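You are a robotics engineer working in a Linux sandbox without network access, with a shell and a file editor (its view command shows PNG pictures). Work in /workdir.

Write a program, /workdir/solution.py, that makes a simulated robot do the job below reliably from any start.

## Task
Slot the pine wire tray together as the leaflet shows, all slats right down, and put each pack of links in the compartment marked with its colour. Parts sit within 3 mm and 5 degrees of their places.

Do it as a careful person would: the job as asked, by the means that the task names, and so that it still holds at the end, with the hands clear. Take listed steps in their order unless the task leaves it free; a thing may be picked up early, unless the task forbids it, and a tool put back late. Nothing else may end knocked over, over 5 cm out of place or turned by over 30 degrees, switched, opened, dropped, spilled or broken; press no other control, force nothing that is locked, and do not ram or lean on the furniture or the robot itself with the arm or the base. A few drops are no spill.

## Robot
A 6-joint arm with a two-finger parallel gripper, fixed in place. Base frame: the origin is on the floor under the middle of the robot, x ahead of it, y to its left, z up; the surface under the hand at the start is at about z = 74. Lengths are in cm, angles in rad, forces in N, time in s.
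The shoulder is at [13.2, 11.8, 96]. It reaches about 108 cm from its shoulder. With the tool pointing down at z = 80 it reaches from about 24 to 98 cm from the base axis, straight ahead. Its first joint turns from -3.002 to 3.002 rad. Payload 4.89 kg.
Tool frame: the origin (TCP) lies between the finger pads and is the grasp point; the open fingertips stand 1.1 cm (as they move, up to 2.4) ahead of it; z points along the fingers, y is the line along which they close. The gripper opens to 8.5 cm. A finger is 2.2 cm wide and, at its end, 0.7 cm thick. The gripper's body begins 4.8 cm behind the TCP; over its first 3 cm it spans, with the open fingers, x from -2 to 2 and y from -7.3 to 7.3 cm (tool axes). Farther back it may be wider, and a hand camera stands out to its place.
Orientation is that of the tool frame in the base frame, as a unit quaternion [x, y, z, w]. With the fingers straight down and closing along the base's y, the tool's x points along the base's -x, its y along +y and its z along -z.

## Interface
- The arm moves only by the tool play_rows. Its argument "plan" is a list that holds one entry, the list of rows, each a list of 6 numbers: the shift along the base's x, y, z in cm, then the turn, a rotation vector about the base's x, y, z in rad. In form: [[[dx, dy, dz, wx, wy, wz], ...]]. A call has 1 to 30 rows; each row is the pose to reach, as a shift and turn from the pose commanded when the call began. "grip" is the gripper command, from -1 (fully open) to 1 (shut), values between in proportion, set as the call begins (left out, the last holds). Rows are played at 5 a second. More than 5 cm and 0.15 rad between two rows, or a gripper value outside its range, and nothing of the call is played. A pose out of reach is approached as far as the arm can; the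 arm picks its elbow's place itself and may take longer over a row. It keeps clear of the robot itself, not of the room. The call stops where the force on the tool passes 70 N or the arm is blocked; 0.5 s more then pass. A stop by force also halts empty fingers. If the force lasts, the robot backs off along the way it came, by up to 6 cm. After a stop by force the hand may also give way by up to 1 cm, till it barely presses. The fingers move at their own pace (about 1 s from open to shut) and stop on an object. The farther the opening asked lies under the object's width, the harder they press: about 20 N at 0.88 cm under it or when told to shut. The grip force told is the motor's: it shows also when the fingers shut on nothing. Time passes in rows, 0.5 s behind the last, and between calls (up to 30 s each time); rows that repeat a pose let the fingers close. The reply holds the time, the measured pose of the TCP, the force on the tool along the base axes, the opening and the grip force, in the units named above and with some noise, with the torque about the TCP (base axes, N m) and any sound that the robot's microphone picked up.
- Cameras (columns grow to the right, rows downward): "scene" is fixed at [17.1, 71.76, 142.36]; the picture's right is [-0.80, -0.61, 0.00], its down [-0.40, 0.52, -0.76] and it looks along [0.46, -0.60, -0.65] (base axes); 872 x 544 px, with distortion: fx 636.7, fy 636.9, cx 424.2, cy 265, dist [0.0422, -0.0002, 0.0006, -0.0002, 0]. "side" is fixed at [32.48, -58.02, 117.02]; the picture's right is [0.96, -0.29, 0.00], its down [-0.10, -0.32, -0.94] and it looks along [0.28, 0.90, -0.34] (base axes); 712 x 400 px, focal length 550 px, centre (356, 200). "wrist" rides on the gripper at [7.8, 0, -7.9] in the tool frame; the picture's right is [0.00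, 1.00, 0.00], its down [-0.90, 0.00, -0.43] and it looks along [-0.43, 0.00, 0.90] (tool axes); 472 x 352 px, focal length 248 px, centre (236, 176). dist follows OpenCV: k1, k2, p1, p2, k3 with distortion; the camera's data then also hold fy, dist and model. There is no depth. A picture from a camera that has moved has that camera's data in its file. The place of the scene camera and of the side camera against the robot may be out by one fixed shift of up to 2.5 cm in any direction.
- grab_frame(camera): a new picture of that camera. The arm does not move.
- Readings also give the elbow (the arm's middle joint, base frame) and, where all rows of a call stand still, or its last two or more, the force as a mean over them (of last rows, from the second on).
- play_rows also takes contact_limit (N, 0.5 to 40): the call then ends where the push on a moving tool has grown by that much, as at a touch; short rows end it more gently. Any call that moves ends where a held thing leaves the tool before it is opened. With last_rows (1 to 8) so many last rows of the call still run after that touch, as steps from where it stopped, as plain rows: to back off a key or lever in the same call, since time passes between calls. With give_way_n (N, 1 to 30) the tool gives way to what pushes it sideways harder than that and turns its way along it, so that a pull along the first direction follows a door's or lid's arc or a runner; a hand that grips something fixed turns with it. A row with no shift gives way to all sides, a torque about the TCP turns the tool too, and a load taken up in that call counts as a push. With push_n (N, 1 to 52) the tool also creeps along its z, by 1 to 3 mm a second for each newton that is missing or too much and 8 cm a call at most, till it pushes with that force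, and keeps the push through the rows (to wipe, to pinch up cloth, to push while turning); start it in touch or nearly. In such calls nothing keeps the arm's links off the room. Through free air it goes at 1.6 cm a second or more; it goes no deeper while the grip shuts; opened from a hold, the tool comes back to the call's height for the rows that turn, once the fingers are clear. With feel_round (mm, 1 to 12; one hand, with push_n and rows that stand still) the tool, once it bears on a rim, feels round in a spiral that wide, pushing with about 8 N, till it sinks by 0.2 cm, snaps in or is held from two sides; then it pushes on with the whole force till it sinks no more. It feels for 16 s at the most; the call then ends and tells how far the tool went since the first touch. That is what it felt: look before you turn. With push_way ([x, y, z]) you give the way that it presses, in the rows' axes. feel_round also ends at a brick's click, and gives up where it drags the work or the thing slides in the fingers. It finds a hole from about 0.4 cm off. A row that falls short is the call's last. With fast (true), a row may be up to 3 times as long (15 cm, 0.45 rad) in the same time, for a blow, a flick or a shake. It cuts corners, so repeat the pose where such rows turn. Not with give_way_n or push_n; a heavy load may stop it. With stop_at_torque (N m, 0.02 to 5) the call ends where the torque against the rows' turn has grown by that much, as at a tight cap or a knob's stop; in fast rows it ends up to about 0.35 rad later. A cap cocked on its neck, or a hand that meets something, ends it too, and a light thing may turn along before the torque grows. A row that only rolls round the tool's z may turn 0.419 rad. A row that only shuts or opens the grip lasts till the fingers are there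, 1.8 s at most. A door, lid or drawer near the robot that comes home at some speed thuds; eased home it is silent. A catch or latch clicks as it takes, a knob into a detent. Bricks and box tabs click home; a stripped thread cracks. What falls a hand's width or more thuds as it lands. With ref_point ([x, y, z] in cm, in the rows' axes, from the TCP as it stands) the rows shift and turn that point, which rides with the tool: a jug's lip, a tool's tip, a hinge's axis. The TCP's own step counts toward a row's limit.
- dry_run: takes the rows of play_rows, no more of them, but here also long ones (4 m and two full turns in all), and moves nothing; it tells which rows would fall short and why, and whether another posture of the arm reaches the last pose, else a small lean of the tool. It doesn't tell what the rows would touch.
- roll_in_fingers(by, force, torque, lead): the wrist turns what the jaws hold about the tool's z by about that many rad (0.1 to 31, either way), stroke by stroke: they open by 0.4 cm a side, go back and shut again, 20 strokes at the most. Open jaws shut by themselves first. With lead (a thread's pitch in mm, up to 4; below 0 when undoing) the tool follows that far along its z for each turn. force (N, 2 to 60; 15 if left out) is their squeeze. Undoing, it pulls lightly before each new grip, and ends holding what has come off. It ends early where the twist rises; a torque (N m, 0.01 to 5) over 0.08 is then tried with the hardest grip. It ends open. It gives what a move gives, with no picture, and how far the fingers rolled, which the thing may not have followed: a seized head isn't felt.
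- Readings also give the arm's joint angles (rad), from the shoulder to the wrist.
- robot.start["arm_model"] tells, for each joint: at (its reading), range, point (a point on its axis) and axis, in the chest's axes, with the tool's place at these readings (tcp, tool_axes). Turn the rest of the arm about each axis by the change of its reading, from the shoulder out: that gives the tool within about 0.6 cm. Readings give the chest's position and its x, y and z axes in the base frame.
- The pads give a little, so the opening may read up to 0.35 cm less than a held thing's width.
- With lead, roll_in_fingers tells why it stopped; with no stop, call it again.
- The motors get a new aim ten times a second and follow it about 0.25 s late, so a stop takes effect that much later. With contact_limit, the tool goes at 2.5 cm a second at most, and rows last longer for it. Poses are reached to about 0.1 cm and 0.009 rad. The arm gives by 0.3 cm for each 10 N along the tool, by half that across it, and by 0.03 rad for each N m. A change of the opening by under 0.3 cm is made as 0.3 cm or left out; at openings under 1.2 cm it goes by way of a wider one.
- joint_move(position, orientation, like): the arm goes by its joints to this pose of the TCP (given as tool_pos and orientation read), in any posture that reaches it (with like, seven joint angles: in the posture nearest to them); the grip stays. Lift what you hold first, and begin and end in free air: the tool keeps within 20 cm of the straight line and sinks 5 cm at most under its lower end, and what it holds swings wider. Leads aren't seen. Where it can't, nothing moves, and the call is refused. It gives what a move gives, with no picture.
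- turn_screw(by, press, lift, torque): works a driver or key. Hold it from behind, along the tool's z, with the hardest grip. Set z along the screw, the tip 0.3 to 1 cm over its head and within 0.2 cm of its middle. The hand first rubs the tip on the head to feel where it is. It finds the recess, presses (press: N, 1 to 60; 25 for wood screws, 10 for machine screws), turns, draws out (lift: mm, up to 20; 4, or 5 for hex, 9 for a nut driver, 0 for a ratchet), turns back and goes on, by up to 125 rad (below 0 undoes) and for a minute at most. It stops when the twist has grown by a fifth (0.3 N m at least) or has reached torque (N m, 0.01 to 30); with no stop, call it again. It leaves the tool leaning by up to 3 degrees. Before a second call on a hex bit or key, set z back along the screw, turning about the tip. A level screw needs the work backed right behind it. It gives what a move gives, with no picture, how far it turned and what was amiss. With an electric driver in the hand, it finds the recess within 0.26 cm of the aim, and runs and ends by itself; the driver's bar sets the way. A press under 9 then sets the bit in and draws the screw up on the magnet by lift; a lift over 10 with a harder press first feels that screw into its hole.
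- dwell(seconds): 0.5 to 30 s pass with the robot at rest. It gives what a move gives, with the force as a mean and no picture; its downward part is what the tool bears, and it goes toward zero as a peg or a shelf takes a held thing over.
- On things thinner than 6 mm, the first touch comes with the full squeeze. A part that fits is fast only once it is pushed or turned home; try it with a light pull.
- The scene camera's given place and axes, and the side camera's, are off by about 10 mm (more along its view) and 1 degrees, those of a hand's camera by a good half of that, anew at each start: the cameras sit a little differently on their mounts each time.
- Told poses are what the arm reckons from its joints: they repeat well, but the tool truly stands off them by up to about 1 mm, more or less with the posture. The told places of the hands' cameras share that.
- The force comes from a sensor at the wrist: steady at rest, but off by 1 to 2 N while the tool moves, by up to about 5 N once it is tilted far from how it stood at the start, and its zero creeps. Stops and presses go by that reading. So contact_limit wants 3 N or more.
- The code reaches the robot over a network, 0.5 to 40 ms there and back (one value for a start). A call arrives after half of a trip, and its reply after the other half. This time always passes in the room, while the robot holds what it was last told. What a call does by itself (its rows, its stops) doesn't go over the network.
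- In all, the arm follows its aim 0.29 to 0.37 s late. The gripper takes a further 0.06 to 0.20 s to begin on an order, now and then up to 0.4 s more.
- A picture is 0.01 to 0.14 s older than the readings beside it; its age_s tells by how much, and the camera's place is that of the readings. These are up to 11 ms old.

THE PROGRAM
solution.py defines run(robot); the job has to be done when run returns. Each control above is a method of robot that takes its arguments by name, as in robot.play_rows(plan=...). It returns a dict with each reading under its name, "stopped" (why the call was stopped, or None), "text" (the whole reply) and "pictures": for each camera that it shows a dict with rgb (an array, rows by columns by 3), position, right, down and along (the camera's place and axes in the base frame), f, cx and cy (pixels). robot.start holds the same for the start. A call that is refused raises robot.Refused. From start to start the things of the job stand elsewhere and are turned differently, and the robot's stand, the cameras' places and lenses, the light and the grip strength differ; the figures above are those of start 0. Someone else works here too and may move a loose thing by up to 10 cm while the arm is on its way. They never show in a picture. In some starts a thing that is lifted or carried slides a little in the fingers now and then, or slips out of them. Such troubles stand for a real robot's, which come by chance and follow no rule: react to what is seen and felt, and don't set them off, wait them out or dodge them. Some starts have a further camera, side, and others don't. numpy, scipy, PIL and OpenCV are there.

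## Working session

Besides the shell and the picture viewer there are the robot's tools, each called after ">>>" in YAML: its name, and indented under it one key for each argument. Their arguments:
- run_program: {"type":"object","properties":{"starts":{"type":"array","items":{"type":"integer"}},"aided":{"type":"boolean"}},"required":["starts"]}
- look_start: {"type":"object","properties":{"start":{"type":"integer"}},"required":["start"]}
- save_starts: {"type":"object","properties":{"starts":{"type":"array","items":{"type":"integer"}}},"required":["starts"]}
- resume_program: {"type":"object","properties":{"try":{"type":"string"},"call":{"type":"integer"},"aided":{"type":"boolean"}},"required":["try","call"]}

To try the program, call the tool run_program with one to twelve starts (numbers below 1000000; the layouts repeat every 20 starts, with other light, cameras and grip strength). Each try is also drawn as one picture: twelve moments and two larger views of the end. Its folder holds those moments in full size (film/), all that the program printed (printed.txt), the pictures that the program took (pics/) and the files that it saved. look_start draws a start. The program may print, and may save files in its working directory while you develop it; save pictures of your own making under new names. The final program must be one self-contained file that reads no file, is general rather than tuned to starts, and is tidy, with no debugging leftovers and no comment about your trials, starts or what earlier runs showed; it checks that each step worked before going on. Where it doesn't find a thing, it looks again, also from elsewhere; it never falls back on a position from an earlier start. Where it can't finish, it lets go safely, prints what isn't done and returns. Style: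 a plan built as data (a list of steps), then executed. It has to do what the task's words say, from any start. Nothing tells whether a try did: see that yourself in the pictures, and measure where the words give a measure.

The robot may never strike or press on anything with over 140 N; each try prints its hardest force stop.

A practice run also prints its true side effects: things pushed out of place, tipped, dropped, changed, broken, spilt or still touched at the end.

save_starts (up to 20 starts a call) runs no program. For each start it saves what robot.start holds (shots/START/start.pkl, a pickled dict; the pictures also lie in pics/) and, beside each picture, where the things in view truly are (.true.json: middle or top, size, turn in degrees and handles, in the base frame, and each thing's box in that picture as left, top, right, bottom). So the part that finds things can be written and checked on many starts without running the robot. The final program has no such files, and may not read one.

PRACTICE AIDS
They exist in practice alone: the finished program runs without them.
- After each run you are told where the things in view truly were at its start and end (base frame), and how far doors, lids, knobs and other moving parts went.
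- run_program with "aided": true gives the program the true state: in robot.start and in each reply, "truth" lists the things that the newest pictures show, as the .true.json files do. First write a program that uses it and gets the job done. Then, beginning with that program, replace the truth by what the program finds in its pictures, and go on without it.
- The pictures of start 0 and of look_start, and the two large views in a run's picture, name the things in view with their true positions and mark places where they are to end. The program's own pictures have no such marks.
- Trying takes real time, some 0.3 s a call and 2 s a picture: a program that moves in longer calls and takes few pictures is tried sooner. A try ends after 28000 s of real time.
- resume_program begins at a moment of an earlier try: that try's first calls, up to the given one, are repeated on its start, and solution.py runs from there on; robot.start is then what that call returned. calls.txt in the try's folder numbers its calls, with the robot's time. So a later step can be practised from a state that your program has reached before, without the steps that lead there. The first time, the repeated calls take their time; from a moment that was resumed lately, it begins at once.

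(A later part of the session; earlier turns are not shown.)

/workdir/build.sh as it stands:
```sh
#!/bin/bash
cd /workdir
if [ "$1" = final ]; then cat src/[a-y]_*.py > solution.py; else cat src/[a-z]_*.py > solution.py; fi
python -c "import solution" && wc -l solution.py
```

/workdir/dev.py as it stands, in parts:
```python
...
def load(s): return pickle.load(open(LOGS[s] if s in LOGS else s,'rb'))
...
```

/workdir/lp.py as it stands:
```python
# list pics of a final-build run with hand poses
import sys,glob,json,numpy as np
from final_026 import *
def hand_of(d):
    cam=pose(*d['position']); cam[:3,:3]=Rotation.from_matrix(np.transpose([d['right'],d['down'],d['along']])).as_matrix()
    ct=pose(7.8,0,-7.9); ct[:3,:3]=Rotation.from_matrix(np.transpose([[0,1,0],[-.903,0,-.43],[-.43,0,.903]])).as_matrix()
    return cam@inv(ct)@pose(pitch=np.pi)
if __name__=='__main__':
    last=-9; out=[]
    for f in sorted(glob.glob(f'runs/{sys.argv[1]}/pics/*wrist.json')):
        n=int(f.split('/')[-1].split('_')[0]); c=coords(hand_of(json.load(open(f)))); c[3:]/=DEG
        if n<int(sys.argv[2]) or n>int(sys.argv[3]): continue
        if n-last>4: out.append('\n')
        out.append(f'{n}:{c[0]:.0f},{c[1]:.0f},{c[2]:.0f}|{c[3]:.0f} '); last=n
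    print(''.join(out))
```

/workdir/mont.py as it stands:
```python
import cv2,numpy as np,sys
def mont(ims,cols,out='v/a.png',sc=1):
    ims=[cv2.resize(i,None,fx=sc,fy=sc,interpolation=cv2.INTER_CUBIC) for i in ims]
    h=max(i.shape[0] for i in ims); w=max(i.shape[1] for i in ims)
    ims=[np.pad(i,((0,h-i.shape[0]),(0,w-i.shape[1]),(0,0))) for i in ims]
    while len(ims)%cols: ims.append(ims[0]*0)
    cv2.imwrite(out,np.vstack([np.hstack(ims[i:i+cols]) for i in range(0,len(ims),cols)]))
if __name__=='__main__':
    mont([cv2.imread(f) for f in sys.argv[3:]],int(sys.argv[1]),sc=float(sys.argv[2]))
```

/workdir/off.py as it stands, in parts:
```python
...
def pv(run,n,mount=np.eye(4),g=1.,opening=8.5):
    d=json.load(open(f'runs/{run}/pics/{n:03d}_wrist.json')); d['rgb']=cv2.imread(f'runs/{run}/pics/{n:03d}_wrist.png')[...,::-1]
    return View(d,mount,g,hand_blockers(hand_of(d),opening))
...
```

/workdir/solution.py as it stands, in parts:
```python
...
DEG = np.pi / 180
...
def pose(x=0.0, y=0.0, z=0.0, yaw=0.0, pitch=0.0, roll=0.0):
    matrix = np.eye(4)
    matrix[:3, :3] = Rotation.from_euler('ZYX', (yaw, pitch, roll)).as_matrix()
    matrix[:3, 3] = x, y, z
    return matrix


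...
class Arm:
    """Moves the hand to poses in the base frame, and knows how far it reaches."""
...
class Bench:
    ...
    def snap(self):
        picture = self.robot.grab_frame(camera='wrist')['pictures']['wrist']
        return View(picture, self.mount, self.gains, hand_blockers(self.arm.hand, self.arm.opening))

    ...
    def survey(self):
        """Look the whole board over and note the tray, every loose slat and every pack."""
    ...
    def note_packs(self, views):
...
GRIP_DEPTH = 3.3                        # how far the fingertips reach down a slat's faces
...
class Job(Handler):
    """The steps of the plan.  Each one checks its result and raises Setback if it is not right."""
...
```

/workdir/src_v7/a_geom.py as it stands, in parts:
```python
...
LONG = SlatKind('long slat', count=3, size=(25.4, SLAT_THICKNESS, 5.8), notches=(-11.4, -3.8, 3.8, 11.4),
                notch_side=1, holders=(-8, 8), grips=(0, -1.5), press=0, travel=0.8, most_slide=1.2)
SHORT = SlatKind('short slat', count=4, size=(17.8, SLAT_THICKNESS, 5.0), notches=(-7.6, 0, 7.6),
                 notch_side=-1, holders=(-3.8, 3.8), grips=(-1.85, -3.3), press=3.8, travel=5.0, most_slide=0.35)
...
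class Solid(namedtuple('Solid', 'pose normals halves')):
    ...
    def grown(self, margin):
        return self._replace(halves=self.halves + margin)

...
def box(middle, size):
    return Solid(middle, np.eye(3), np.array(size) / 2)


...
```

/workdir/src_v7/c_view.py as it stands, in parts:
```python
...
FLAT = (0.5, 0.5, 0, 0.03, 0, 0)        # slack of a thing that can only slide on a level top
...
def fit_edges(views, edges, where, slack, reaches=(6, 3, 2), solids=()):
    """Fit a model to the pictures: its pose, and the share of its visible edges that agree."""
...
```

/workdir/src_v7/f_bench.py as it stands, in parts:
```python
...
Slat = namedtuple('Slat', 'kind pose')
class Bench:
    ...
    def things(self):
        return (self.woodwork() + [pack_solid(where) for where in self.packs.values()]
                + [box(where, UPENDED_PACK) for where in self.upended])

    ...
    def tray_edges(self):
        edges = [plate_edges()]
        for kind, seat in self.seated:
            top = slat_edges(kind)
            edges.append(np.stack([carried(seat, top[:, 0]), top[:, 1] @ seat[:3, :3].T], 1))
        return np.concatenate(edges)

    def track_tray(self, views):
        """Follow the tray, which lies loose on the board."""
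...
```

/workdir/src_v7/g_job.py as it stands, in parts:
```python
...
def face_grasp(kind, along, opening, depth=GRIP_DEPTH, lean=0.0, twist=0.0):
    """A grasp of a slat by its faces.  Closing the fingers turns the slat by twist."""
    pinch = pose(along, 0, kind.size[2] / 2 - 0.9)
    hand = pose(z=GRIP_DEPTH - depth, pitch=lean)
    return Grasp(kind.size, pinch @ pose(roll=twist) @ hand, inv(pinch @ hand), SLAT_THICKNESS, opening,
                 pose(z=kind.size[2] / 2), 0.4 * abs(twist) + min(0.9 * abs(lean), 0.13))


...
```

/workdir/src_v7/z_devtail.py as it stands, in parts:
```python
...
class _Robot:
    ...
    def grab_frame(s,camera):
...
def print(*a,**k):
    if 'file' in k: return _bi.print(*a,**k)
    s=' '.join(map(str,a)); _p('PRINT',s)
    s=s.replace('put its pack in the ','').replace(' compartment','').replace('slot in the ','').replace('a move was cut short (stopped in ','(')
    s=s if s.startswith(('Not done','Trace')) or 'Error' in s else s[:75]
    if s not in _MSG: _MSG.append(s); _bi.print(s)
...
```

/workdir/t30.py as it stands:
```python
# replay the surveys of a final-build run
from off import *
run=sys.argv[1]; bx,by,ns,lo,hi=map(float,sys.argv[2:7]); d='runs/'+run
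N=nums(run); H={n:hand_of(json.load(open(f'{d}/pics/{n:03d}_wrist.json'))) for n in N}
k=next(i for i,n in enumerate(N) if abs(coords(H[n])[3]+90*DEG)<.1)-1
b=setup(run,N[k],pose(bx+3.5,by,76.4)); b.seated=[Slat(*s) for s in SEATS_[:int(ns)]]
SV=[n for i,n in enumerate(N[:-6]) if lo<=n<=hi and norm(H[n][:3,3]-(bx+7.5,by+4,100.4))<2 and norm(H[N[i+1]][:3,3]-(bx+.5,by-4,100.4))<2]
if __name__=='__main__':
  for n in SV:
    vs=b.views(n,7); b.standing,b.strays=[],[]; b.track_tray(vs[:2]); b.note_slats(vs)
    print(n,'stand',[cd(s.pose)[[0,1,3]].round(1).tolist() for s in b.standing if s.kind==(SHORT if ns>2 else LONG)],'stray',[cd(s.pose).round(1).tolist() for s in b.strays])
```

```bash
cd /workdir && cat off.py dev.py; sed -n 84,104p runs/039_start1588/calls.txt; tail -30 runs/038_start1200/solution.py | cut -c1-250
```

```text
# offline bench for runs of the final build (pics only)
from dev import *
from lp import hand_of
def pv(run,n,mount=np.eye(4),g=1.,opening=8.5):
    d=json.load(open(f'runs/{run}/pics/{n:03d}_wrist.json')); d['rgb']=cv2.imread(f'runs/{run}/pics/{n:03d}_wrist.png')[...,::-1]
    return View(d,mount,g,hand_blockers(hand_of(d),opening))
def nums(run): return sorted(int(f.split('/')[-1].split('_')[0]) for f in glob.glob(f'runs/{run}/pics/*wrist.json'))
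def setup(run,first,tray):
    N=nums(run); k=N.index(first); b=Bench(None,None)
    vs=[pv(run,n) for n in N[k:k+5]]; b.mount,b.tray=calibrate(vs,tray); vs[-1].camera=vs[-1].told@b.mount
    b.gains=white_balance(vs[-1],b.tray); b.dots=read_dots(vs[-1],b.tray)
    b.views=lambda n,c:[pv(run,m,b.mount,b.gains) for m in N[N.index(n):N.index(n)+c]]
    vs=b.views(N[k+5],7); b.board=find_board(vs,raised(b.tray,-1.4)); b.note_slats(vs); return b
import glob,pickle,json,time,sys
for f in sorted(glob.glob('/workdir/src/[a-y]_*.py')): exec(compile(open(f).read(),f,'exec'))
from mont import mont
np.set_printoptions(precision=2,suppress=True,linewidth=170)
LOGS={s:f'runs/006_start{s}/log.pkl' for s in (6,7,9,10,11,14,15,19)}
def load(s): return pickle.load(open(LOGS[s] if s in LOGS else s,'rb'))
def wview(o,mount=np.eye(4),gains=1.):
    return View(o['pictures']['wrist'],mount,gains,hand_blockers(hand_pose(o['tool']),o['tool']['grip_width']))
def truth(o,name): return [t for t in o['truth'] if name in t['name']]
def cd(T):
    c=coords(T); c[3:]/=DEG; return c

SEATS_=[(LONG,pose(x,0,5-2.9,90*DEG)) for x in (7.6,0,-7.6)]+[(SHORT,pose(0,y,2.5)) for y in (11.4,-11.4,3.8,-3.8)]
def gains_(v,P):
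    pts=carried(P,[(x,y,-1.4) for x in (-11,-12,11,12) for y in np.arange(-14,14,.3)])
    c=np.median([v.read(v.rgb[...,k],pts) for k in range(3)],1)
    g=np.array([.96,1,1.04])/c
    return g/g[1]
def slat_solid(kind,T): return box(T,kind.size)
def draw_box(im,v,T,size,col):
    c=np.array(list(product(*[(-s/2,s/2) for s in size]))); p=v.project(carried(T,c))
    for i in range(8):
        for j in range(i):
            if (c[i]!=c[j]).sum()==1: cv2.line(im,tuple((p[i]*16).astype(int)),tuple((p[j]*16).astype(int)),col if c[i][2]+c[j][2]<=0 else (0,0,255),1,cv2.LINE_AA,4)
84 154.6 s play_rows
85 156.7 s play_rows
86 157.7 s play_rows
87 158.9 s play_rows
88 162.9 s play_rows
89 162.9 s grab_frame
90 164.6 s play_rows
91 166.0 s play_rows
92 168.3 s play_rows
93 169.9 s play_rows
94 172.1 s play_rows
95 173.7 s play_rows
96 175.3 s play_rows
97 180.3 s play_rows
98 185.3 s play_rows
99 186.3 s play_rows
100 186.3 s grab_frame
101 189.4 s play_rows
102 192.4 s play_rows
103 193.4 s play_rows
104 193.4 s grab_frame
        return r
    return g
for _n in ('spot_plate','calibrate','find_board','fit_edges','fit_pack','white_balance','read_dots'): globals()[_n]=_wrap(globals()[_n],_n)
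for _c,_skip in ((Handler,('strain','check_hold','recover')),(Job,('pack_seat','scoop_hands')),(Bench,('missing','floor_height','strike_off','lies_across_tray','colour_at','tray_edges','woodwork','in_tray','at_rest','lies_flat','note_pack','measure_p
    for _n,_v in list(vars(_c).items()):
        if callable(_v) and _n[0]!='_' and _n not in _skip: setattr(_c,_n,_wrap(_v,_n,True))
_run=run
import builtins as _bi
_MSG=[]
def print(*a,**k):
    if 'file' in k: return _bi.print(*a,**k)
    s=' '.join(map(str,a)); _p('PRINT',s)
    s=s.replace('put its pack in the ','').replace(' compartment','').replace('slot in the ','').replace('a move was cut short (stopped in ','(')
    s=s if s.startswith(('Not done','Trace')) or 'Error' in s else s[:75]
    if s not in _MSG: _MSG.append(s); _bi.print(s)
def run(robot):
    t=_time.time()
    try: _run(_Robot(robot))
    except Exception: print(_tb.format_exc()[-1500:])
    finally:
        _pk.dump(_LOG,open('log.pkl','wb')); print('sim t',_S['last']['t'],'pics',len(_LOG),'real',round(_time.time()-t))

def _fk(self):
    b=self.bench; b.mount=np.array([[0.9999959711359013, -0.0011087714965818376, 0.002613108825630043, -0.5851933580626175], [0.001111208152907114, 0.9999989490346194, -0.0009312067967602283, -0.30460476424959354], [-0.00261207358378946, 0.0009341067
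    b.holders=[pose(a,y,.8) for a in (-3.8,3.8) for y in (-18,-22,-26,-30)]+[pose(a,y,.8) for a in (-8,8) for y in (20,24.5,29)]; b.dots={'red': (3.8, 7.6), 'yellow': (-3.8, -7.6), 'green': (-3.8, 7.6), 'blue': (3.8, 0.0), 'black': (3.8, -7.6), 'whit
    b.seated=[Slat(*s.arguments) for s in _bp() if 'slot' in s.what]
    b.survey()
Job.find_kit=_fk
_bp=build_plan
def build_plan(): return [s for s in _bp() if 'slat' not in s.what]
```

```bash
cd /workdir && cat > t33.py <<'E'
import sys; sys.argv=['','039_start1588',84.5,26,0,150,520]
from t30 import *
print(cd(b.tray),cd(b.board),[cd(s.pose) for s in b.standing[:3]])
b.standing=[s for s in b.standing if s.kind==SHORT]
for k,ns in ((57,0),(62,0),(90,1),(95,1),(123,2),(127,2)):
    b.seated=[Slat(*s) for s in SEATS_[:ns]]
    v=pv(run,k,b.mount,b.gains,0.5); h=H[k]
    g=face_grasp(LONG,0,1.8)
    v.blockers.append(box(h@g.held,LONG.size).grown(.2))
    for reaches in ((5, 2), (24, 12, 6, 3, 2)):
        w,a=fit_edges([v], b.tray_edges(), b.tray, FLAT, reaches, b.things()); print(k,cd(h),cd(w),round(a,2))
    b.track_tray([v])
vs=b.views(155,7); b.track_tray(vs[:2]); print(cd(b.tray))
E
python t33.py
```

```text
[87.97 25.97 76.4  -0.07  0.    0.  ] [84.57 25.97 75.   -0.07  0.    0.  ] [array([84.48, 50.47, 77.9 , -0.04,  0.  ,  0.  ]), array([84.48, 54.97, 77.9 , -0.04,  0.  ,  0.  ]), array([84.49, 45.97, 77.9 , -0.05,  0.  ,  0.  ])]
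57 [ 94.59  22.7   89.91  90.15 -19.93  -0.09] [87.96 25.96 76.4  -0.02  0.    0.  ] 0.88
57 [ 94.59  22.7   89.91  90.15 -19.93  -0.09] [87.96 25.96 76.4  -0.02  0.    0.  ] 0.88
62 [ 94.57  22.7   82.11  90.13 -19.95  -0.08] [87.96 25.98 76.4  -0.07  0.    0.  ] 0.81
62 [ 94.57  22.7   82.11  90.13 -19.95  -0.08] [87.96 25.98 76.4  -0.07  0.    0.  ] 0.81
90 [ 86.9   26.57  89.93 -89.73  -4.9    0.01] [88.01 25.97 76.4  -0.05  0.    0.  ] 0.94
90 [ 86.9   26.57  89.93 -89.73  -4.9    0.01] [88.01 25.97 76.4  -0.05  0.    0.  ] 0.94
95 [ 86.96  26.5   81.8  -90.21  -5.08  -0.05] [88.01 26.01 76.4  -0.11  0.    0.  ] 0.82
95 [ 86.96  26.5   81.8  -90.21  -5.08  -0.05] [88.01 26.01 76.4  -0.1   0.    0.  ] 0.82
123 [ 79.39  24.47  89.87  89.63 -15.01  -0.14] [87.93 25.93 76.4  -0.12  0.    0.  ] 0.9
123 [ 79.39  24.47  89.87  89.63 -15.01  -0.14] [87.93 25.93 76.4  -0.12  0.    0.  ] 0.9
127 [ 79.35  24.38  81.96  89.66 -15.    -0.14] [87.91 25.95 76.4   0.21  0.    0.  ] 0.65
127 [ 79.35  24.38  81.96  89.66 -15.    -0.14] [88.15 25.83 76.4  -1.59  0.    0.  ] 0.49
[87.9  25.93 76.4  -0.48  0.    0.  ]
```

```bash
cd /workdir && cat > res.py <<'E'
# res.py RUN bx by nseated survey(0/1) last : dev build that resumes after nseated slats
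import sys,os
A=sys.argv[:]; sys.argv=A[:4]+[0,0,0]
from t30 import *
ns=int(A[4]); sv=int(A[5]); last=A[6] if len(A)>6 else 'None'
order=sorted(b.standing,key=lambda s:(s.kind!=LONG,norm((s.pose-b.tray)[:2,3])))
b.note_packs(b.views(N[k+5],7))
os.system('./build.sh')
open('solution.py','a').write(f'''
def _fk(self):
    b=self.bench; b.mount=np.array({b.mount.tolist()}); b.gains=np.array({b.gains.tolist()}); b.tray=np.array({b.tray.tolist()}); b.board=np.array({b.board.tolist()})
    b.holders=list(np.array({[h.tolist() for h in b.holders]})); b.dots={b.dots}
    b.seated=[Slat(*s.arguments) for s in _bp() if 'slot' in s.what][:{ns}]
    b.standing=[Slat(LONG if k else SHORT,np.array(p)) for k,p in {[(s.kind==LONG,s.pose.tolist()) for s in order[ns:]]}]
    b.packs={{c:np.array(p) for c,p in { {c:p.tolist() for c,p in b.packs.items()} }.items()}}
    if {sv}: b.survey()
Job.find_kit=_fk
_bp=build_plan
def build_plan(): p=_bp(); return p[:1]+p[1+{ns}:{last}]
''')
E
python res.py 039_start1588 84.5 26 2 0 4; echo "ATTEMPTS=2
_su=Job.stand_up
_N=[0]
def _su2(self,s):
    _N[0]+=1
    if _N[0]>1: raise Setback('enough')
    _su(self,s)
Job.stand_up=_su2" >> solution.py
```

```text
1730 solution.py
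```

>>> resume_program:
  try: "039_start1588"
  call: 87
  aided: true

```text
start 1588: the program ran to its end; ended at 210 s after 27 calls; force stops 0; side effects: none; picture: runs/040_start1588/film.png
truly, at the start (base frame, cm): long notched slat middle [84.5, 46.0, 77.9], turned 0.0 degrees; long notched slat middle [84.5, 50.5, 77.9], turned 0.0 degrees; long notched slat middle [84.5, 55.0, 77.9], turned 0.0 degrees; short notched slat middle [84.5, 8.0, 77.5], turned -90.0 degrees; short notched slat middle [84.5, 4.0, 77.5], turned -90.0 degrees; short notched slat middle [84.5, 0.0, 77.5], turned -90.0 degrees; short notched slat middle [84.5, -4.0, 77.5], turned -90.0 degrees; red link pack middle [72.5, 23.5, 76.1], turned 0.0 degrees; blue link pack middle [70.5, 41.1, 76.1], turned 75.0 degrees; black link pack middle [72.5, 28.5, 76.1], turned 0.0 degrees; green link pack middle [72.5, 13.5, 76.1], turned 0.0 degrees; white link pack middle [72.5, 33.5, 76.1], turned 0.0 degrees; yellow link pack middle [65.1, 20.3, 75.1], turned -106.0 degrees; tray kit board middle [84.5, 26.0, 75.3], turned -90.0 degrees
truly, at the end (base frame, cm): long notched slat middle [95.6, 26.1, 78.5], turned 90.0 degrees; long notched slat middle [88.0, 26.0, 78.5], turned -90.0 degrees; long notched slat middle [80.4, 26.0, 78.5], turned -90.0 degrees; short notched slat middle [84.5, 8.0, 77.5], turned -90.0 degrees; short notched slat middle [84.5, 4.0, 77.5], turned -90.0 degrees; short notched slat middle [84.5, 0.0, 77.5], turned -90.0 degrees; short notched slat middle [84.5, -4.0, 77.5], turned -90.0 degrees; red link pack middle [72.5, 23.5, 76.1], turned 0.0 degrees; blue link pack middle [70.5, 41.1, 76.1], turned 75.0 degrees; black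 link pack middle [72.5, 28.5, 76.1], turned 0.0 degrees; green link pack middle [72.5, 13.5, 76.1], turned 0.0 degrees; white link pack middle [72.5, 33.5, 76.1], turned 0.0 degrees; yellow link pack middle [65.1, 20.3, 75.1], turned -106.0 degrees; tray kit board middle [84.5, 26.0, 75.3], turned -90.0 degrees; grooved pine floor middle [88.0, 26.0, 75.7], turned -90.0 degrees; wire tray leaflet middle [119.3, 15.3, 87.3], turned -94.0 degrees
The tray is slotted together and stocked.
sim t 209.7 pics 3 real 74
```

```bash
cd /workdir && cut -c1-230 runs/040_start1588/out.txt
```

```text
>> slot_slat long slat <-7.60 0.00 2.10|90.0 0.0 0.0>
>> insert_slat long slat <-7.60 0.00 2.10|90.0 0.0 0.0>
>> take_slat long slat <-7.60 0.00 2.10|90.0 0.0 0.0>
>> choose_grasp <84.48 54.97 77.90|-0.0 0.0 0.0> (..)
   = choose_grasp (0.16 ((25.40 0.60 5.80) <-0.65 0.00 2.18|0.0 -15.0 0.0> <0.07 0.00 -2.28|0.0 15.0 0.0> 0.60 1.80 <0.00 0.00 2.90|0.0 0.0 0.0> 0.13) <83.82 54.97 80.08|-0.0 -15.0 0.0> None)
>> locate_standing (long slat <84.48 54.97 77.90|-0.0 0.0 0.0>)
      #1 t=160.0 <87.95 26.82 87.40|-90.1 -19.9 -0.2> F[0.2, 1.1, 0.2] M[-0.16, 0.08, 0.02] w0.0 {} 
      #2 t=164.0 <77.35 54.07 88.89|0.1 0.1 0.0> F[-0.3, -0.1, 0.2] M[0.03, 0.0, -0.01] w8.47 {'grip': -1.0} 
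      #3 pic 0 wrist TRUTH long notched slat [84.5, 55.0, 77.9] yaw 0.0 tilt 0 inhand [  7.17   0.92 -10.98]
   = fit_edges (<84.42 54.96 77.90|-0.1 0.0 0.0> 1.00)
   = locate_standing <84.42 54.96 77.90|-0.1 0.0 0.0>
>> choose_grasp <84.42 54.96 77.90|-0.1 0.0 0.0> (..) <-7.60 0.00 2.10|90.0 0.0 0.0>
   = choose_grasp (0.16 ((25.40 0.60 5.80) <-0.65 0.00 2.18|0.0 -15.0 0.0> <0.07 0.00 -2.28|0.0 15.0 0.0> 0.60 1.80 <0.00 0.00 2.90|0.0 0.0 0.0> 0.13) <83.77 54.96 80.08|-0.1 -15.0 -0.0> <-7.60 0.00 2.10|-90.0 0.0 0.0>)
>> approach (0.16 ((25.40 0.60 5.80) <-0.65 0.00 2.18|0.0 -15.0 0.0> <0.07 0.00 -2.28|0.0 15.0 0.0> 0.60 1.80 <0.00 0.00 2.90|0.0 0.0 0.0> 0.13) <83.77 54.96 80.08|-0.1 -15.0 -0.0> <-7.60 0.00 2.10|-90.0 0.0 0.0>)
      #4 t=165.7 <82.63 54.93 87.49|-0.0 -15.1 0.1> F[0.2, 0.0, 0.3] M[0.0, 0.04, 0.01] w1.76 {'grip': 0.58} 
      #5 t=167.1 <82.60 54.94 84.47|-0.0 -15.1 0.1> F[-0.1, 0.0, 0.6] M[0.0, 0.02, 0.01] w1.76 {} 
>> pick (0.16 ((25.40 0.60 5.80) <-0.65 0.00 2.18|0.0 -15.0 0.0> <0.07 0.00 -2.28|0.0 15.0 0.0> 0.60 1.80 <0.00 0.00 2.90|0.0 0.0 0.0> 0.13) <83.77 54.96 80.08|-0.1 -15.0 -0.0> <-7.60 0.00 2.10|-90.0 0.0 0.0>)
>> reach_in (0.16 ((25.40 0.60 5.80) <-0.65 0.00 2.18|0.0 -15.0 0.0> <0.07 0.00 -2.28|0.0 15.0 0.0> 0.60 1.80 <0.00 0.00 2.90|0.0 0.0 0.0> 0.13) <83.77 54.96 80.08|-0.1 -15.0 -0.0> <-7.60 0.00 2.10|-90.0 0.0 0.0>) 0.00
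      #6 t=169.4 <83.60 54.93 80.73|-0.0 -15.1 0.1> F[-0.1, 0.2, 0.7] M[-0.02, 0.02, 0.02] w1.76 {'cont': 6} 
      #7 t=171.0 <83.80 54.94 80.05|-0.0 -15.1 0.1> F[-0.5, -0.5, 0.8] M[0.06, -0.01, 0.03] w1.76 {'cont': 4} 
   = reach_in ((25.40 0.60 5.80) <-0.65 0.00 2.18|0.0 -15.0 0.0> <0.04 0.00 -2.24|0.0 15.0 0.0> 0.60 1.80 <0.00 0.00 2.90|0.0 0.0 0.0> 0.13)
>> close_on ((25.40 0.60 5.80) <-0.65 0.00 2.18|0.0 -15.0 0.0> <0.04 0.00 -2.24|0.0 15.0 0.0> 0.60 1.80 <0.00 0.00 2.90|0.0 0.0 0.0> 0.13)
      #8 t=173.2 <83.80 54.94 80.06|-0.0 -15.1 0.1> F[-0.5, -0.4, 0.8] M[0.03, -0.01, 0.02] w0.6 {'grip': 1.0} 
      #9 t=174.8 <83.80 54.97 83.08|-0.0 -15.1 0.1> F[-0.6, 0.2, -0.6] M[-0.03, -0.08, -0.02] w0.6 {} 
   = take_slat <-7.60 0.00 2.10|-90.0 0.0 0.0>
>> carry_over <79.37 24.98 78.50|-90.1 0.0 0.0>
      #10 t=176.3 <83.52 54.76 89.90|-0.0 -15.1 0.1> F[-0.3, 0.0, 0.1] M[0.0, -0.02, 0.01] w0.6 {} 
      #11 t=181.3 <81.43 40.13 89.94|-45.1 -15.0 0.2> F[0.1, 0.5, 0.0] M[-0.07, 0.06, 0.01] w0.6 {} 
      #12 t=186.3 <79.38 25.58 89.93|-90.1 -14.9 0.1> F[0.0, 0.9, 0.2] M[-0.1, 0.05, 0.04] w0.6 {} 
      #13 t=187.3 <79.38 25.57 89.91|-90.1 -14.9 0.2> F[0.1, 0.8, 0.0] M[-0.1, 0.07, 0.03] w0.6 {} 
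   = carry_over <79.37 25.60 80.65|-90.1 -15.0 0.0>
>> gauge_slat long slat <-7.60 0.00 2.10|-90.0 0.0 0.0>
>> over_seat <-8.60 -1.00 2.10|-90.0 0.0 0.0>
      #14 pic 1 wrist TRUTH long notched slat [79.4, 24.9, 87.8] yaw -90.0 tilt 0 inhand [ 0.1   0.01 -2.21]
   = fit_edges (<87.99 25.97 76.40|0.0 0.0 0.0> 0.86)
   = fit_edges (<87.99 25.97 76.40|0.0 0.0 0.0> 0.86)
   = over_seat <79.39 25.59 80.65|-90.0 -15.0 0.0>
      #15 t=190.4 <79.42 25.56 84.48|-90.1 -14.9 0.2> F[0.2, 0.5, 0.2] M[-0.05, 0.06, 0.03] w0.6 {'cont': 6} 
      #16 t=193.5 <79.44 25.56 81.46|-90.0 -15.0 0.2> F[0.1, 0.8, 1.2] M[-0.17, 0.06, 0.04] w0.6 {'cont': 6} STOP 3: the force on the tool chan
      #17 t=194.4 <79.44 25.56 81.98|-90.1 -14.9 0.2> F[0.1, 0.9, 0.1] M[-0.11, 0.07, 0.0] w0.6 {} 
>> over_seat <-7.60 0.00 2.10|-90.0 0.0 0.0>
      #18 pic 2 wrist TRUTH long notched slat [79.4, 24.9, 79.8] yaw -90.0 tilt 0 inhand [ 0.08 -0.05 -2.28]
   = fit_edges (<88.00 25.99 76.40|-0.1 0.0 0.0> 0.54)
   = fit_edges (<88.00 25.99 76.40|-0.1 0.0 0.0> 0.54)
   = over_seat <80.40 26.63 80.66|-90.1 -15.0 0.0>
      #19 t=195.9 <80.41 26.60 81.87|-90.1 -14.9 0.2> F[0.3, 0.6, 0.1] M[-0.08, 0.08, 0.02] w0.6 {} 
      #20 t=198.1 <80.40 26.62 80.64|-90.1 -14.5 0.2> F[-0.5, 1.0, 7.7] M[0.16, 0.14, 0.05] w0.6 {'cont': 8} 
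>> release 1.60
      #21 t=200.5 <80.39 26.61 80.64|-90.1 -14.5 0.2> F[0.1, 0.4, 0.8] M[-0.06, 0.07, 0.03] w1.6 {'grip': 0.62} 
      #22 t=202.1 <80.39 27.78 84.70|-90.0 -15.1 0.2> F[0.3, 0.5, 0.3] M[-0.08, 0.07, 0.01] w1.6 {} 
>> press_slat long slat <-7.60 0.00 2.10|90.0 0.0 0.0> 0
>> press_home <-7.60 0.00 2.10|90.0 0.0 0.0> 0
      #23 t=203.3 <80.41 27.79 87.41|-90.0 -15.1 0.2> F[0.3, 0.4, 0.4] M[-0.04, 0.09, 0.02] w1.6 {} 
      #24 t=204.5 <80.42 26.86 87.36|-90.0 -19.9 0.0> F[0.0, 1.4, 0.4] M[-0.19, 0.04, 0.04] w0.0 {'grip': 1.0} 
      #25 t=206.7 <80.43 26.87 84.64|-89.9 -19.8 0.1> F[0.1, 0.9, 0.9] M[-0.1, 0.07, 0.07] w0.0 {'cont': 4} 
>> feel_height 2.46 15
      #26 t=208.7 <80.47 26.88 84.00|-90.0 -19.9 0.0> F[0.6, 0.8, 1.7] M[-0.03, 0.14, 0.02] w0.0 {'cont': 15} STOP : the force on the tool chang
      #27 t=209.7 <80.39 26.78 84.61|-90.1 -19.8 0.1> F[0.4, 0.7, 0.5] M[-0.08, 0.09, 0.01] w0.0 {} 
   = feel_height 81.35
   = press_home True
PRINT The tray is slotted together and stocked.
PRINT sim t 209.7 pics 3 real 74
```

```bash
cd /workdir && cat >> solution.py <<'E'
_ts=Job.take_slat
def _ts2(self,kind,seat):
    Job.take_slat=_ts
    g=face_grasp(LONG,-2.5*15*DEG,1.8,GRIP_DEPTH-0.7*15*DEG,-15*DEG); self.load=g
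    self.bench.tray=pose(87.91,25.95,76.4,0.21*DEG); self.bench.standing=[s for s in self.bench.standing if s.kind!=LONG]
    _co,_ga,_os=Job.carry_over,Job.gauge_slat,Job.over_seat
    def co(s,p): Job.carry_over=_co
    def ga(s,k,p): Job.gauge_slat=_ga
    def os_(s,seat): Job.over_seat=_os; s.bench.snap(); return s.bench.tray@seat@inv(s.load.held)
    Job.carry_over,Job.gauge_slat,Job.over_seat=co,ga,os_
    return seat
Job.take_slat=_ts2
_wg=Arm.wiggle
def _wg2(s,w,f):
    s.robot.grab_frame(camera='wrist'); _p([ (t['centre'],t['yaw']) for t in _S['truth'] if 'floor' in t['name']]); _wg(s,w,f)
Arm.wiggle=_wg2
E
```

```text
(no output)
```

>>> resume_program:
  try: "039_start1588"
  call: 103
  aided: true

```text
start 1588: the program ran to its end; ended at 351 s after 81 calls; force stops 0; side effects: none; picture: runs/041_start1588/film.png
truly, at the start (base frame, cm): long notched slat middle [84.5, 46.0, 77.9], turned 0.0 degrees; long notched slat middle [84.5, 50.5, 77.9], turned 0.0 degrees; long notched slat middle [84.5, 55.0, 77.9], turned 0.0 degrees; short notched slat middle [84.5, 8.0, 77.5], turned -90.0 degrees; short notched slat middle [84.5, 4.0, 77.5], turned -90.0 degrees; short notched slat middle [84.5, 0.0, 77.5], turned -90.0 degrees; short notched slat middle [84.5, -4.0, 77.5], turned -90.0 degrees; red link pack middle [72.5, 23.5, 76.1], turned 0.0 degrees; blue link pack middle [70.5, 41.1, 76.1], turned 75.0 degrees; black link pack middle [72.5, 28.5, 76.1], turned 0.0 degrees; green link pack middle [72.5, 13.5, 76.1], turned 0.0 degrees; white link pack middle [72.5, 33.5, 76.1], turned 0.0 degrees; yellow link pack middle [65.1, 20.3, 75.1], turned -106.0 degrees; tray kit board middle [84.5, 26.0, 75.3], turned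 -90.0 degrees
truly, at the end (base frame, cm): long notched slat middle [95.5, 26.0, 78.5], turned 91.0 degrees; long notched slat middle [87.9, 25.9, 78.5], turned -89.0 degrees; long notched slat middle [80.3, 25.8, 78.5], turned -89.0 degrees; short notched slat middle [84.5, 8.0, 77.5], turned -90.0 degrees; short notched slat middle [84.5, 4.0, 77.5], turned -90.0 degrees; short notched slat middle [84.5, 0.0, 77.5], turned -90.0 degrees; short notched slat middle [84.5, -4.0, 77.5], turned -90.0 degrees; red link pack middle [72.5, 23.5, 76.1], turned 0.0 degrees; blue link pack middle [70.5, 41.1, 76.1], turned 75.0 degrees; black link pack middle [72.5, 28.5, 76.1], turned 0.0 degrees; green link pack middle [72.5, 13.5, 76.1], turned 0.0 degrees; white link pack middle [72.5, 33.5, 76.1], turned 0.0 degrees; yellow link pack middle [65.1, 20.3, 75.1], turned -106.0 degrees; tray kit board middle [84.5, 26.0, 75.3], turned -90.0 degrees; grooved pine floor middle [87.9, 25.9, 75.7], turned -89.0 degrees; wire tray leaflet middle [119.3, 15.3, 87.3], turned -94.0 degrees
near long slat: the long slat did not go into its slot
The tray is slotted together and stocked.
sim t 351.3 pics 18 real 235
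```

```bash
cd /workdir && grep -vE "^(>>|   =) (choose|approach|pick|reach_in|close_on)|= fit_edges" runs/041_start1588/out.txt | cut -c1-200 | head -120
```

```text
>> slot_slat long slat <-7.60 0.00 2.10|90.0 0.0 0.0>
>> insert_slat long slat <-7.60 0.00 2.10|90.0 0.0 0.0>
      #1 pic 0 wrist TRUTH long notched slat [79.3, 25.1, 79.8] yaw 90.0 tilt 0 inhand [ 0.02  0.01 -2.92]
      #2 t=194.4 <80.27 25.17 82.00|90.6 -15.3 -0.1> F[-0.2, -1.9, 3.0] M[0.29, -0.04, -0.03] w0.6 {} 
      #3 t=195.5 <80.31 25.22 81.94|90.7 -15.0 -0.2> F[0.5, -0.6, 1.3] M[0.11, -0.01, -0.04] w0.6 {'cont': 8} STOP : the force on the tool chang
      #4 pic 1 wrist TRUTH long notched slat [80.3, 26.0, 79.1] yaw 90.0 tilt 1 inhand [ 0.02  0.01 -2.95]
[([88.0, 26.0, 75.7], -90.0)]
      #5 t=199.8 <80.36 25.21 81.34|90.4 -14.5 -0.3> F[1.0, 0.4, 3.5] M[-0.13, -0.06, -0.17] w0.6 {'push': 4} 
      #6 t=201.0 <80.38 25.21 81.31|90.4 -14.5 -0.3> F[0.1, -0.6, 1.0] M[0.11, -0.02, -0.03] w0.6 {'cont': 8} STOP : the force on the tool chang
      #7 pic 2 wrist TRUTH long notched slat [80.4, 26.0, 78.5] yaw 90.0 tilt 0 inhand [ 0.06 -0.01 -2.92]
[([88.0, 26.0, 75.7], -90.0)]
      #8 t=205.2 <80.31 25.13 81.30|90.6 -14.8 -0.1> F[0.6, -2.6, 4.6] M[0.03, -0.12, -0.11] w0.6 {'push': 4} 
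      #9 t=206.5 <80.31 25.14 81.30|90.6 -14.8 -0.2> F[0.2, -0.5, 0.7] M[0.01, -0.09, -0.09] w0.6 {'cont': 8} STOP : the force on the tool chang
      #10 pic 3 wrist TRUTH long notched slat [80.3, 25.9, 78.5] yaw 90.0 tilt 0 inhand [ 0.02  0.01 -2.9 ]
[([88.0, 26.0, 75.7], -90.0)]
      #11 t=210.7 <80.34 25.14 81.30|90.5 -14.8 -0.2> F[1.1, 1.0, 3.0] M[-0.04, -0.04, -0.03] w0.6 {'push': 4} 
      #12 t=211.9 <80.35 25.14 81.30|90.5 -14.8 -0.1> F[0.0, 0.2, 1.2] M[0.01, -0.06, -0.04] w0.6 {'cont': 8} STOP : the force on the tool chang
      #13 pic 4 wrist TRUTH long notched slat [80.4, 25.9, 78.5] yaw 90.0 tilt 0 inhand [ 0.02 -0.05 -2.9 ]
[([88.0, 26.0, 75.7], -90.0)]
      #14 t=216.1 <80.30 25.10 81.30|90.5 -15.0 0.0> F[-0.3, -1.9, 3.3] M[0.13, 0.0, 0.01] w0.6 {'push': 4} 
      #15 t=217.3 <80.29 25.11 81.30|90.5 -15.0 0.0> F[0.0, -0.7, 1.0] M[0.13, 0.01, 0.0] w0.6 {'cont': 8} STOP : the force on the tool chang
      #16 pic 5 wrist TRUTH long notched slat [80.3, 25.9, 78.5] yaw 91.0 tilt 0 inhand [ 0.04 -0.02 -2.91]
[([87.9, 25.9, 75.7], -89.0)]
      #17 t=221.4 <80.42 25.18 81.30|90.5 -15.0 -0.4> F[2.7, -0.7, 2.5] M[0.08, -0.2, -0.03] w0.6 {'push': 4} 
      #18 t=222.7 <80.41 25.18 81.30|90.6 -15.0 -0.5> F[0.0, -0.4, 0.9] M[0.0, -0.07, -0.08] w0.6 {'cont': 8} STOP : the force on the tool chang
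      #19 pic 6 wrist TRUTH long notched slat [80.4, 26.0, 78.5] yaw 90.0 tilt 1 inhand [ 0.07  0.03 -2.92]
[([88.1, 26.0, 75.7], -90.0)]
      #20 t=226.9 <80.31 24.99 81.32|90.5 -15.0 -0.1> F[0.1, -4.3, 2.6] M[0.09, -0.02, 0.03] w0.6 {'push': 4} 
      #21 t=228.0 <80.33 25.02 81.32|90.5 -15.0 0.0> F[-0.2, -3.8, 1.7] M[0.11, 0.02, 0.03] w0.6 {'cont': 8} STOP : the force on the tool chang
!! insert_slat the long slat did not go into its slot
!! slot_slat the long slat did not go into its slot
PRINT slot in the near long slat: the long slat did not go into its slot
>> set_down
>> free_place
   = free_place <86.59 42.97 77.90|-0.1 0.0 0.0>
>> carry_over <86.59 42.97 77.90|-0.1 0.0 0.0>
      #22 t=231.3 <80.29 25.21 89.83|90.5 -15.0 0.0> F[-0.4, -0.9, 0.1] M[0.14, -0.06, -0.07] w0.6 {} 
      #23 t=236.5 <83.13 34.02 89.91|45.5 -15.0 -0.2> F[0.3, -1.0, 0.3] M[0.14, 0.06, 0.05] w0.6 {} 
      #24 t=241.5 <85.92 42.91 89.85|0.3 -14.9 0.1> F[-0.2, -0.1, 0.3] M[0.02, 0.03, 0.03] w0.6 {} 
      #25 t=242.5 <85.93 42.91 89.86|0.5 -14.9 0.1> F[-0.1, 0.0, 0.2] M[0.0, 0.03, 0.02] w0.6 {} 
   = carry_over <85.94 42.97 80.08|-0.1 -15.0 0.0>
      #26 t=246.2 <85.98 42.89 82.59|0.5 -14.9 0.1> F[-0.2, -0.2, 0.8] M[0.03, 0.04, 0.02] w0.6 {'cont': 6} 
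      #27 t=249.0 <85.94 42.90 80.71|0.5 -14.9 0.1> F[-0.9, -0.3, 1.1] M[0.02, -0.03, 0.04] w0.6 {'cont': 6} STOP 1: the force on the tool chan
>> release 1.80
      #28 t=251.4 <85.94 42.89 80.71|0.5 -14.9 0.1> F[-0.7, -0.1, 0.5] M[-0.01, -0.07, 0.03] w1.8 {'grip': 0.58} 
      #29 t=253.0 <84.76 42.85 85.06|0.5 -14.9 0.1> F[-0.3, -0.4, 0.4] M[0.07, -0.01, 0.05] w1.8 {} 
   = set_down <86.59 42.97 77.90|-0.1 0.0 0.0>
      #30 t=254.2 <84.79 42.86 87.37|0.5 -14.9 0.1> F[-0.1, -0.3, 0.4] M[0.05, 0.0, 0.02] w1.8 {} 
>> survey
      #31 t=255.8 <84.78 42.86 94.84|0.5 -14.9 0.1> F[-0.5, 0.0, 0.2] M[0.0, -0.02, 0.03] w1.8 {} 
      #32 t=257.6 <87.31 28.32 100.36|0.2 -0.0 0.2> F[0.1, 0.6, 0.7] M[-0.06, 0.07, 0.01] w8.52 {'grip': -1.0} 
      #33 pic 7 wrist TRUTH long notched slat [87.9, 25.9, 78.5] yaw -89.0 tilt 0 inhand [  0.58  -2.51 -21.85]
      #34 t=259.0 <84.88 21.94 100.37|0.2 -0.0 0.2> F[-0.1, 0.1, 0.2] M[-0.02, 0.04, 0.01] w8.52 {'grip': -1.0} 
      #35 pic 8 wrist TRUTH long notched slat [87.9, 25.9, 78.5] yaw -89.0 tilt 0 inhand [  3.04   3.86 -21.89]
      #36 t=261.2 <81.90 1.92 100.39|0.2 -0.0 0.1> F[0.0, 0.3, 0.1] M[-0.02, 0.03, 0.0] w8.52 {'grip': -1.0} 
      #37 pic 9 wrist TRUTH short notched slat [84.5, 0.0, 77.5] yaw -90.0 tilt 0 inhand [  2.59  -1.98 -22.89]
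      #38 t=263.0 <69.88 8.92 100.38|0.3 -0.0 0.1> F[0.0, 0.2, 0.7] M[-0.02, 0.01, 0.01] w8.52 {'grip': -1.0} 
      #39 pic 10 wrist TRUTH green link pack [72.5, 13.5, 76.1] yaw 0.0 tilt 0 inhand [  2.65   4.52 -24.29]
      #40 t=265.0 <69.88 25.95 100.39|0.3 -0.0 0.1> F[0.4, -0.1, 0.6] M[0.03, 0.09, 0.01] w8.52 {'grip': -1.0} 
      #41 pic 11 wrist TRUTH red link pack [72.5, 23.5, 76.1] yaw 0.0 tilt 0 inhand [  2.61  -2.51 -24.29]
      #42 t=267.0 <69.88 42.96 100.37|0.3 -0.0 0.1> F[0.3, -0.4, 0.5] M[0.05, 0.07, 0.01] w8.52 {'grip': -1.0} 
      #43 pic 12 wrist TRUTH blue link pack [70.5, 41.1, 76.1] yaw 75.0 tilt 0 inhand [  0.61  -1.91 -24.27]
      #44 t=268.6 <77.93 47.38 100.37|0.2 -0.0 0.1> F[-0.3, 0.0, 0.1] M[0.02, -0.02, 0.02] w8.52 {'grip': -1.0} 
      #45 pic 13 wrist TRUTH long notched slat [86.7, 42.9, 77.9] yaw 0.0 tilt 0 inhand [  8.75  -4.56 -22.46]
   = find_board <84.37 25.97 75.00|0.2 0.0 0.0>
   standing ['<86.66 42.85 77.90|0.4 0.0 0.0>', '<84.45 3.96 77.50|-0.0 0.0 0.0>', '<84.45 7.98 77.50|-0.1 0.0 0.0>', '<84.45 -4.05 77.50|-0.2 0.0 0.0>', '<84.45 -0.05 77.50|-0.1 0.0 0.0>'] 
   strays [] 
   packs {red:<72.47 23.48 76.12|0.2 0.0 0.0> yellow:<65.06 20.27 75.12|74.6 0.0 0.0> green:<72.47 13.48 76.12|0.1 0.0 0.0> blue:<70.46 41.13 76.12|75.3 0.0 0.0> black:<72.47 28.47 76.12|0.9 0.0 0.0> 
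>> slot_slat long slat <-7.60 0.00 2.10|90.0 0.0 0.0>
>> press_home <-7.60 0.00 2.10|90.0 0.0 0.0> 0
      #46 t=284.2 <80.24 26.61 87.37|-89.4 -20.0 -0.0> F[-0.2, 1.2, 0.7] M[-0.13, 0.02, 0.07] w0.0 {'grip': 1.0} 
      #47 t=286.4 <80.25 26.57 84.66|-89.3 -19.9 0.0> F[0.3, 0.8, 0.7] M[-0.11, 0.08, 0.06] w0.0 {'cont': 4} 
>> feel_height 2.48 15
      #48 t=289.4 <80.28 26.61 82.21|-89.3 -19.9 0.0> F[0.2, 0.6, 0.6] M[-0.07, 0.08, 0.03] w0.0 {'cont': 15} 
      #49 t=290.4 <80.22 26.57 84.61|-89.3 -19.9 0.0> F[0.4, 1.0, 0.5] M[-0.14, 0.12, 0.01] w0.0 {} 
   = feel_height 79.56
>> feel_height 2.48 30
      #50 t=293.4 <80.27 26.58 82.18|-89.3 -19.9 0.0> F[0.3, 0.8, 1.3] M[-0.08, 0.1, 0.04] w0.0 {'cont': 30} 
      #51 t=294.4 <80.23 26.56 84.67|-89.3 -19.9 0.0> F[-0.1, 0.7, 0.2] M[-0.1, 0.05, 0.04] w0.0 {} 
   = feel_height 79.53
   = press_home False
>> insert_slat long slat <-7.60 0.00 2.10|90.0 0.0 0.0>
>> take_slat long slat <-7.60 0.00 2.10|90.0 0.0 0.0>
>> locate_standing (long slat <86.66 42.85 77.90|0.4 0.0 0.0>)
      #52 t=295.6 <80.24 26.56 87.40|-89.3 -19.9 0.0> F[0.1, 1.2, 0.3] M[-0.17, 0.07, 0.04] w0.0 {} 
      #53 t=299.6 <84.64 42.84 88.89|0.3 -0.1 0.2> F[0.3, 0.0, 0.0] M[0.01, 0.05, 0.01] w8.47 {'grip': -1.0} 
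      #54 pic 14 wrist TRUTH long notched slat [86.7, 42.9, 77.9] yaw 0.0 tilt 0 inhand [  2.04   0.   -10.99]
   = locate_standing <86.60 42.88 77.90|0.4 0.0 0.0>
      #55 t=301.5 <85.01 42.81 87.38|0.3 0.1 0.2> F[-0.2, 0.3, -0.3] M[-0.03, 0.01, 0.0] w1.76 {'grip': 0.58} 
      #56 t=302.9 <85.10 42.88 84.37|0.3 0.1 0.2> F[0.2, 0.1, 0.4] M[0.0, 0.06, 0.01] w1.76 {} 
      #57 t=305.2 <85.06 42.87 80.61|0.3 0.1 0.2> F[0.4, 0.2, 0.7] M[-0.02, 0.08, 0.02] w1.76 {'cont': 6} 
      #58 t=306.8 <85.07 42.87 79.88|0.3 0.1 0.2> F[0.1, 0.1, 0.6] M[0.01, 0.04, 0.02] w1.76 {'cont': 4} 
      #59 t=309.2 <85.07 42.87 79.89|0.3 0.1 0.2> F[-0.2, 0.1, 0.8] M[-0.01, -0.01, 0.01] w0.6 {'grip': 1.0} 
      #60 t=310.8 <85.10 42.81 82.85|0.3 0.1 0.2> F[0.1, 0.0, -0.3] M[0.02, 0.05, -0.01] w0.6 {} 
   = take_slat <-7.60 0.00 2.10|-90.0 0.0 0.0>
>> carry_over <79.27 24.78 78.50|-89.5 0.0 0.0>
      #61 t=312.4 <84.50 42.55 89.88|0.3 0.1 0.2> F[-0.1, 0.0, -0.6] M[0.01, 0.02, 0.02] w0.6 {} 
      #62 t=317.4 <81.88 34.41 89.91|-44.3 0.1 0.2> F[0.3, 0.5, 0.0] M[-0.06, 0.08, 0.01] w0.6 {} 
      #63 t=322.4 <79.24 26.28 89.93|-89.4 0.3 0.2> F[0.0, 0.1, -0.2] M[0.01, 0.03, 0.0] w0.6 {} 
      #64 t=323.3 <79.23 26.29 89.92|-89.4 0.3 0.2> F[0.1, 0.0, -0.3] M[0.02, 0.04, 0.0] w0.6 {} 
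   = carry_over <79.25 26.31 80.48|-89.5 0.0 0.0>
>> gauge_slat long slat <-7.60 0.00 2.10|-90.0 0.0 0.0>
>> over_seat <-8.60 -1.00 2.10|-90.0 0.0 0.0>
      #65 pic 15 wrist TRUTH long notched slat [79.3, 24.7, 87.9] yaw -89.0 tilt 0 inhand [ 1.6   0.05 -2.01]
   = over_seat <79.27 26.30 80.48|-89.4 0.0 0.0>
      #66 t=326.4 <79.29 26.23 84.25|-89.4 0.3 0.2> F[0.1, 0.4, 0.0] M[-0.05, 0.03, 0.01] w0.6 {'cont': 6} 
      #67 t=329.6 <79.30 26.28 81.29|-89.4 0.1 0.1> F[-0.3, 0.6, 0.9] M[0.04, 0.03, 0.04] w0.6 {'cont': 6} STOP 3: the force on the tool chan
      #68 t=330.6 <79.30 26.28 81.77|-89.4 0.1 0.1> F[0.1, 0.0, -0.2] M[0.02, 0.04, -0.01] w0.6 {} 
>> over_seat <-7.60 0.00 2.10|-90.0 0.0 0.0>
      #69 pic 16 wrist TRUTH long notched slat [79.3, 24.7, 79.8] yaw -89.0 tilt 0 inhand [ 1.58 -0.02 -1.97]
   = over_seat <80.29 27.34 80.49|-89.6 0.0 0.0>
      #70 t=332.0 <80.25 27.33 81.69|-89.4 0.1 0.1> F[0.3, 0.2, 0.1] M[-0.02, 0.05, 0.0] w0.6 {} 
      #71 t=333.9 <80.27 27.43 80.78|-89.4 -0.4 0.1> F[-0.2, 0.4, 0.4] M[0.02, 0.0, 0.03] w0.6 {'cont': 8} STOP : the force on the tool chang
      #72 pic 17 wrist TRUTH long notched slat [80.3, 25.8, 78.8] yaw -89.0 tilt 2 inhand [ 1.62  0.01 -1.99]
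[([87.9, 25.9, 75.7], -89.0)]
      #73 t=338.1 <80.33 27.42 80.67|-89.4 0.2 0.0> F[-1.3, -0.4, 3.2] M[0.27, 0.05, 0.01] w0.6 {'push': 4} 
      #74 t=339.5 <80.33 27.40 80.45|-89.4 0.1 0.1> F[-2.2, -0.9, 8.6] M[0.29, 0.11, 0.01] w0.6 {'cont': 8} 
>> release 1.60
      #75 t=341.7 <80.33 27.39 80.45|-89.4 0.1 0.1> F[-0.2, 0.0, 0.4] M[0.03, 0.0, 0.02] w1.6 {'grip': 0.62} 
      #76 t=343.3 <80.33 27.41 84.54|-89.4 -0.6 -0.0> F[-0.1, 0.2, -0.2] M[-0.03, 0.01, -0.02] w1.6 {} 
```

```bash
cd /workdir && ls runs/041_start1588/pics | head; P=runs/039_start1588/pics; python mont.py 3 0.95 $P/123_wrist.png $P/127_wrist.png $(ls runs/041_start1588/pics/*wrist.png | head -2) runs/039_start1588/film/04_237s.png; python lp.py 041_start1588 0 140 | head -3
```

```text
131_wrist.json
131_wrist.png
135_wrist.json
135_wrist.png
138_wrist.json
138_wrist.png
142_wrist.json
142_wrist.png
145_wrist.json
145_wrist.png

131:79,24,83|90 135:80,25,82|91 138:80,25,81|90 
```

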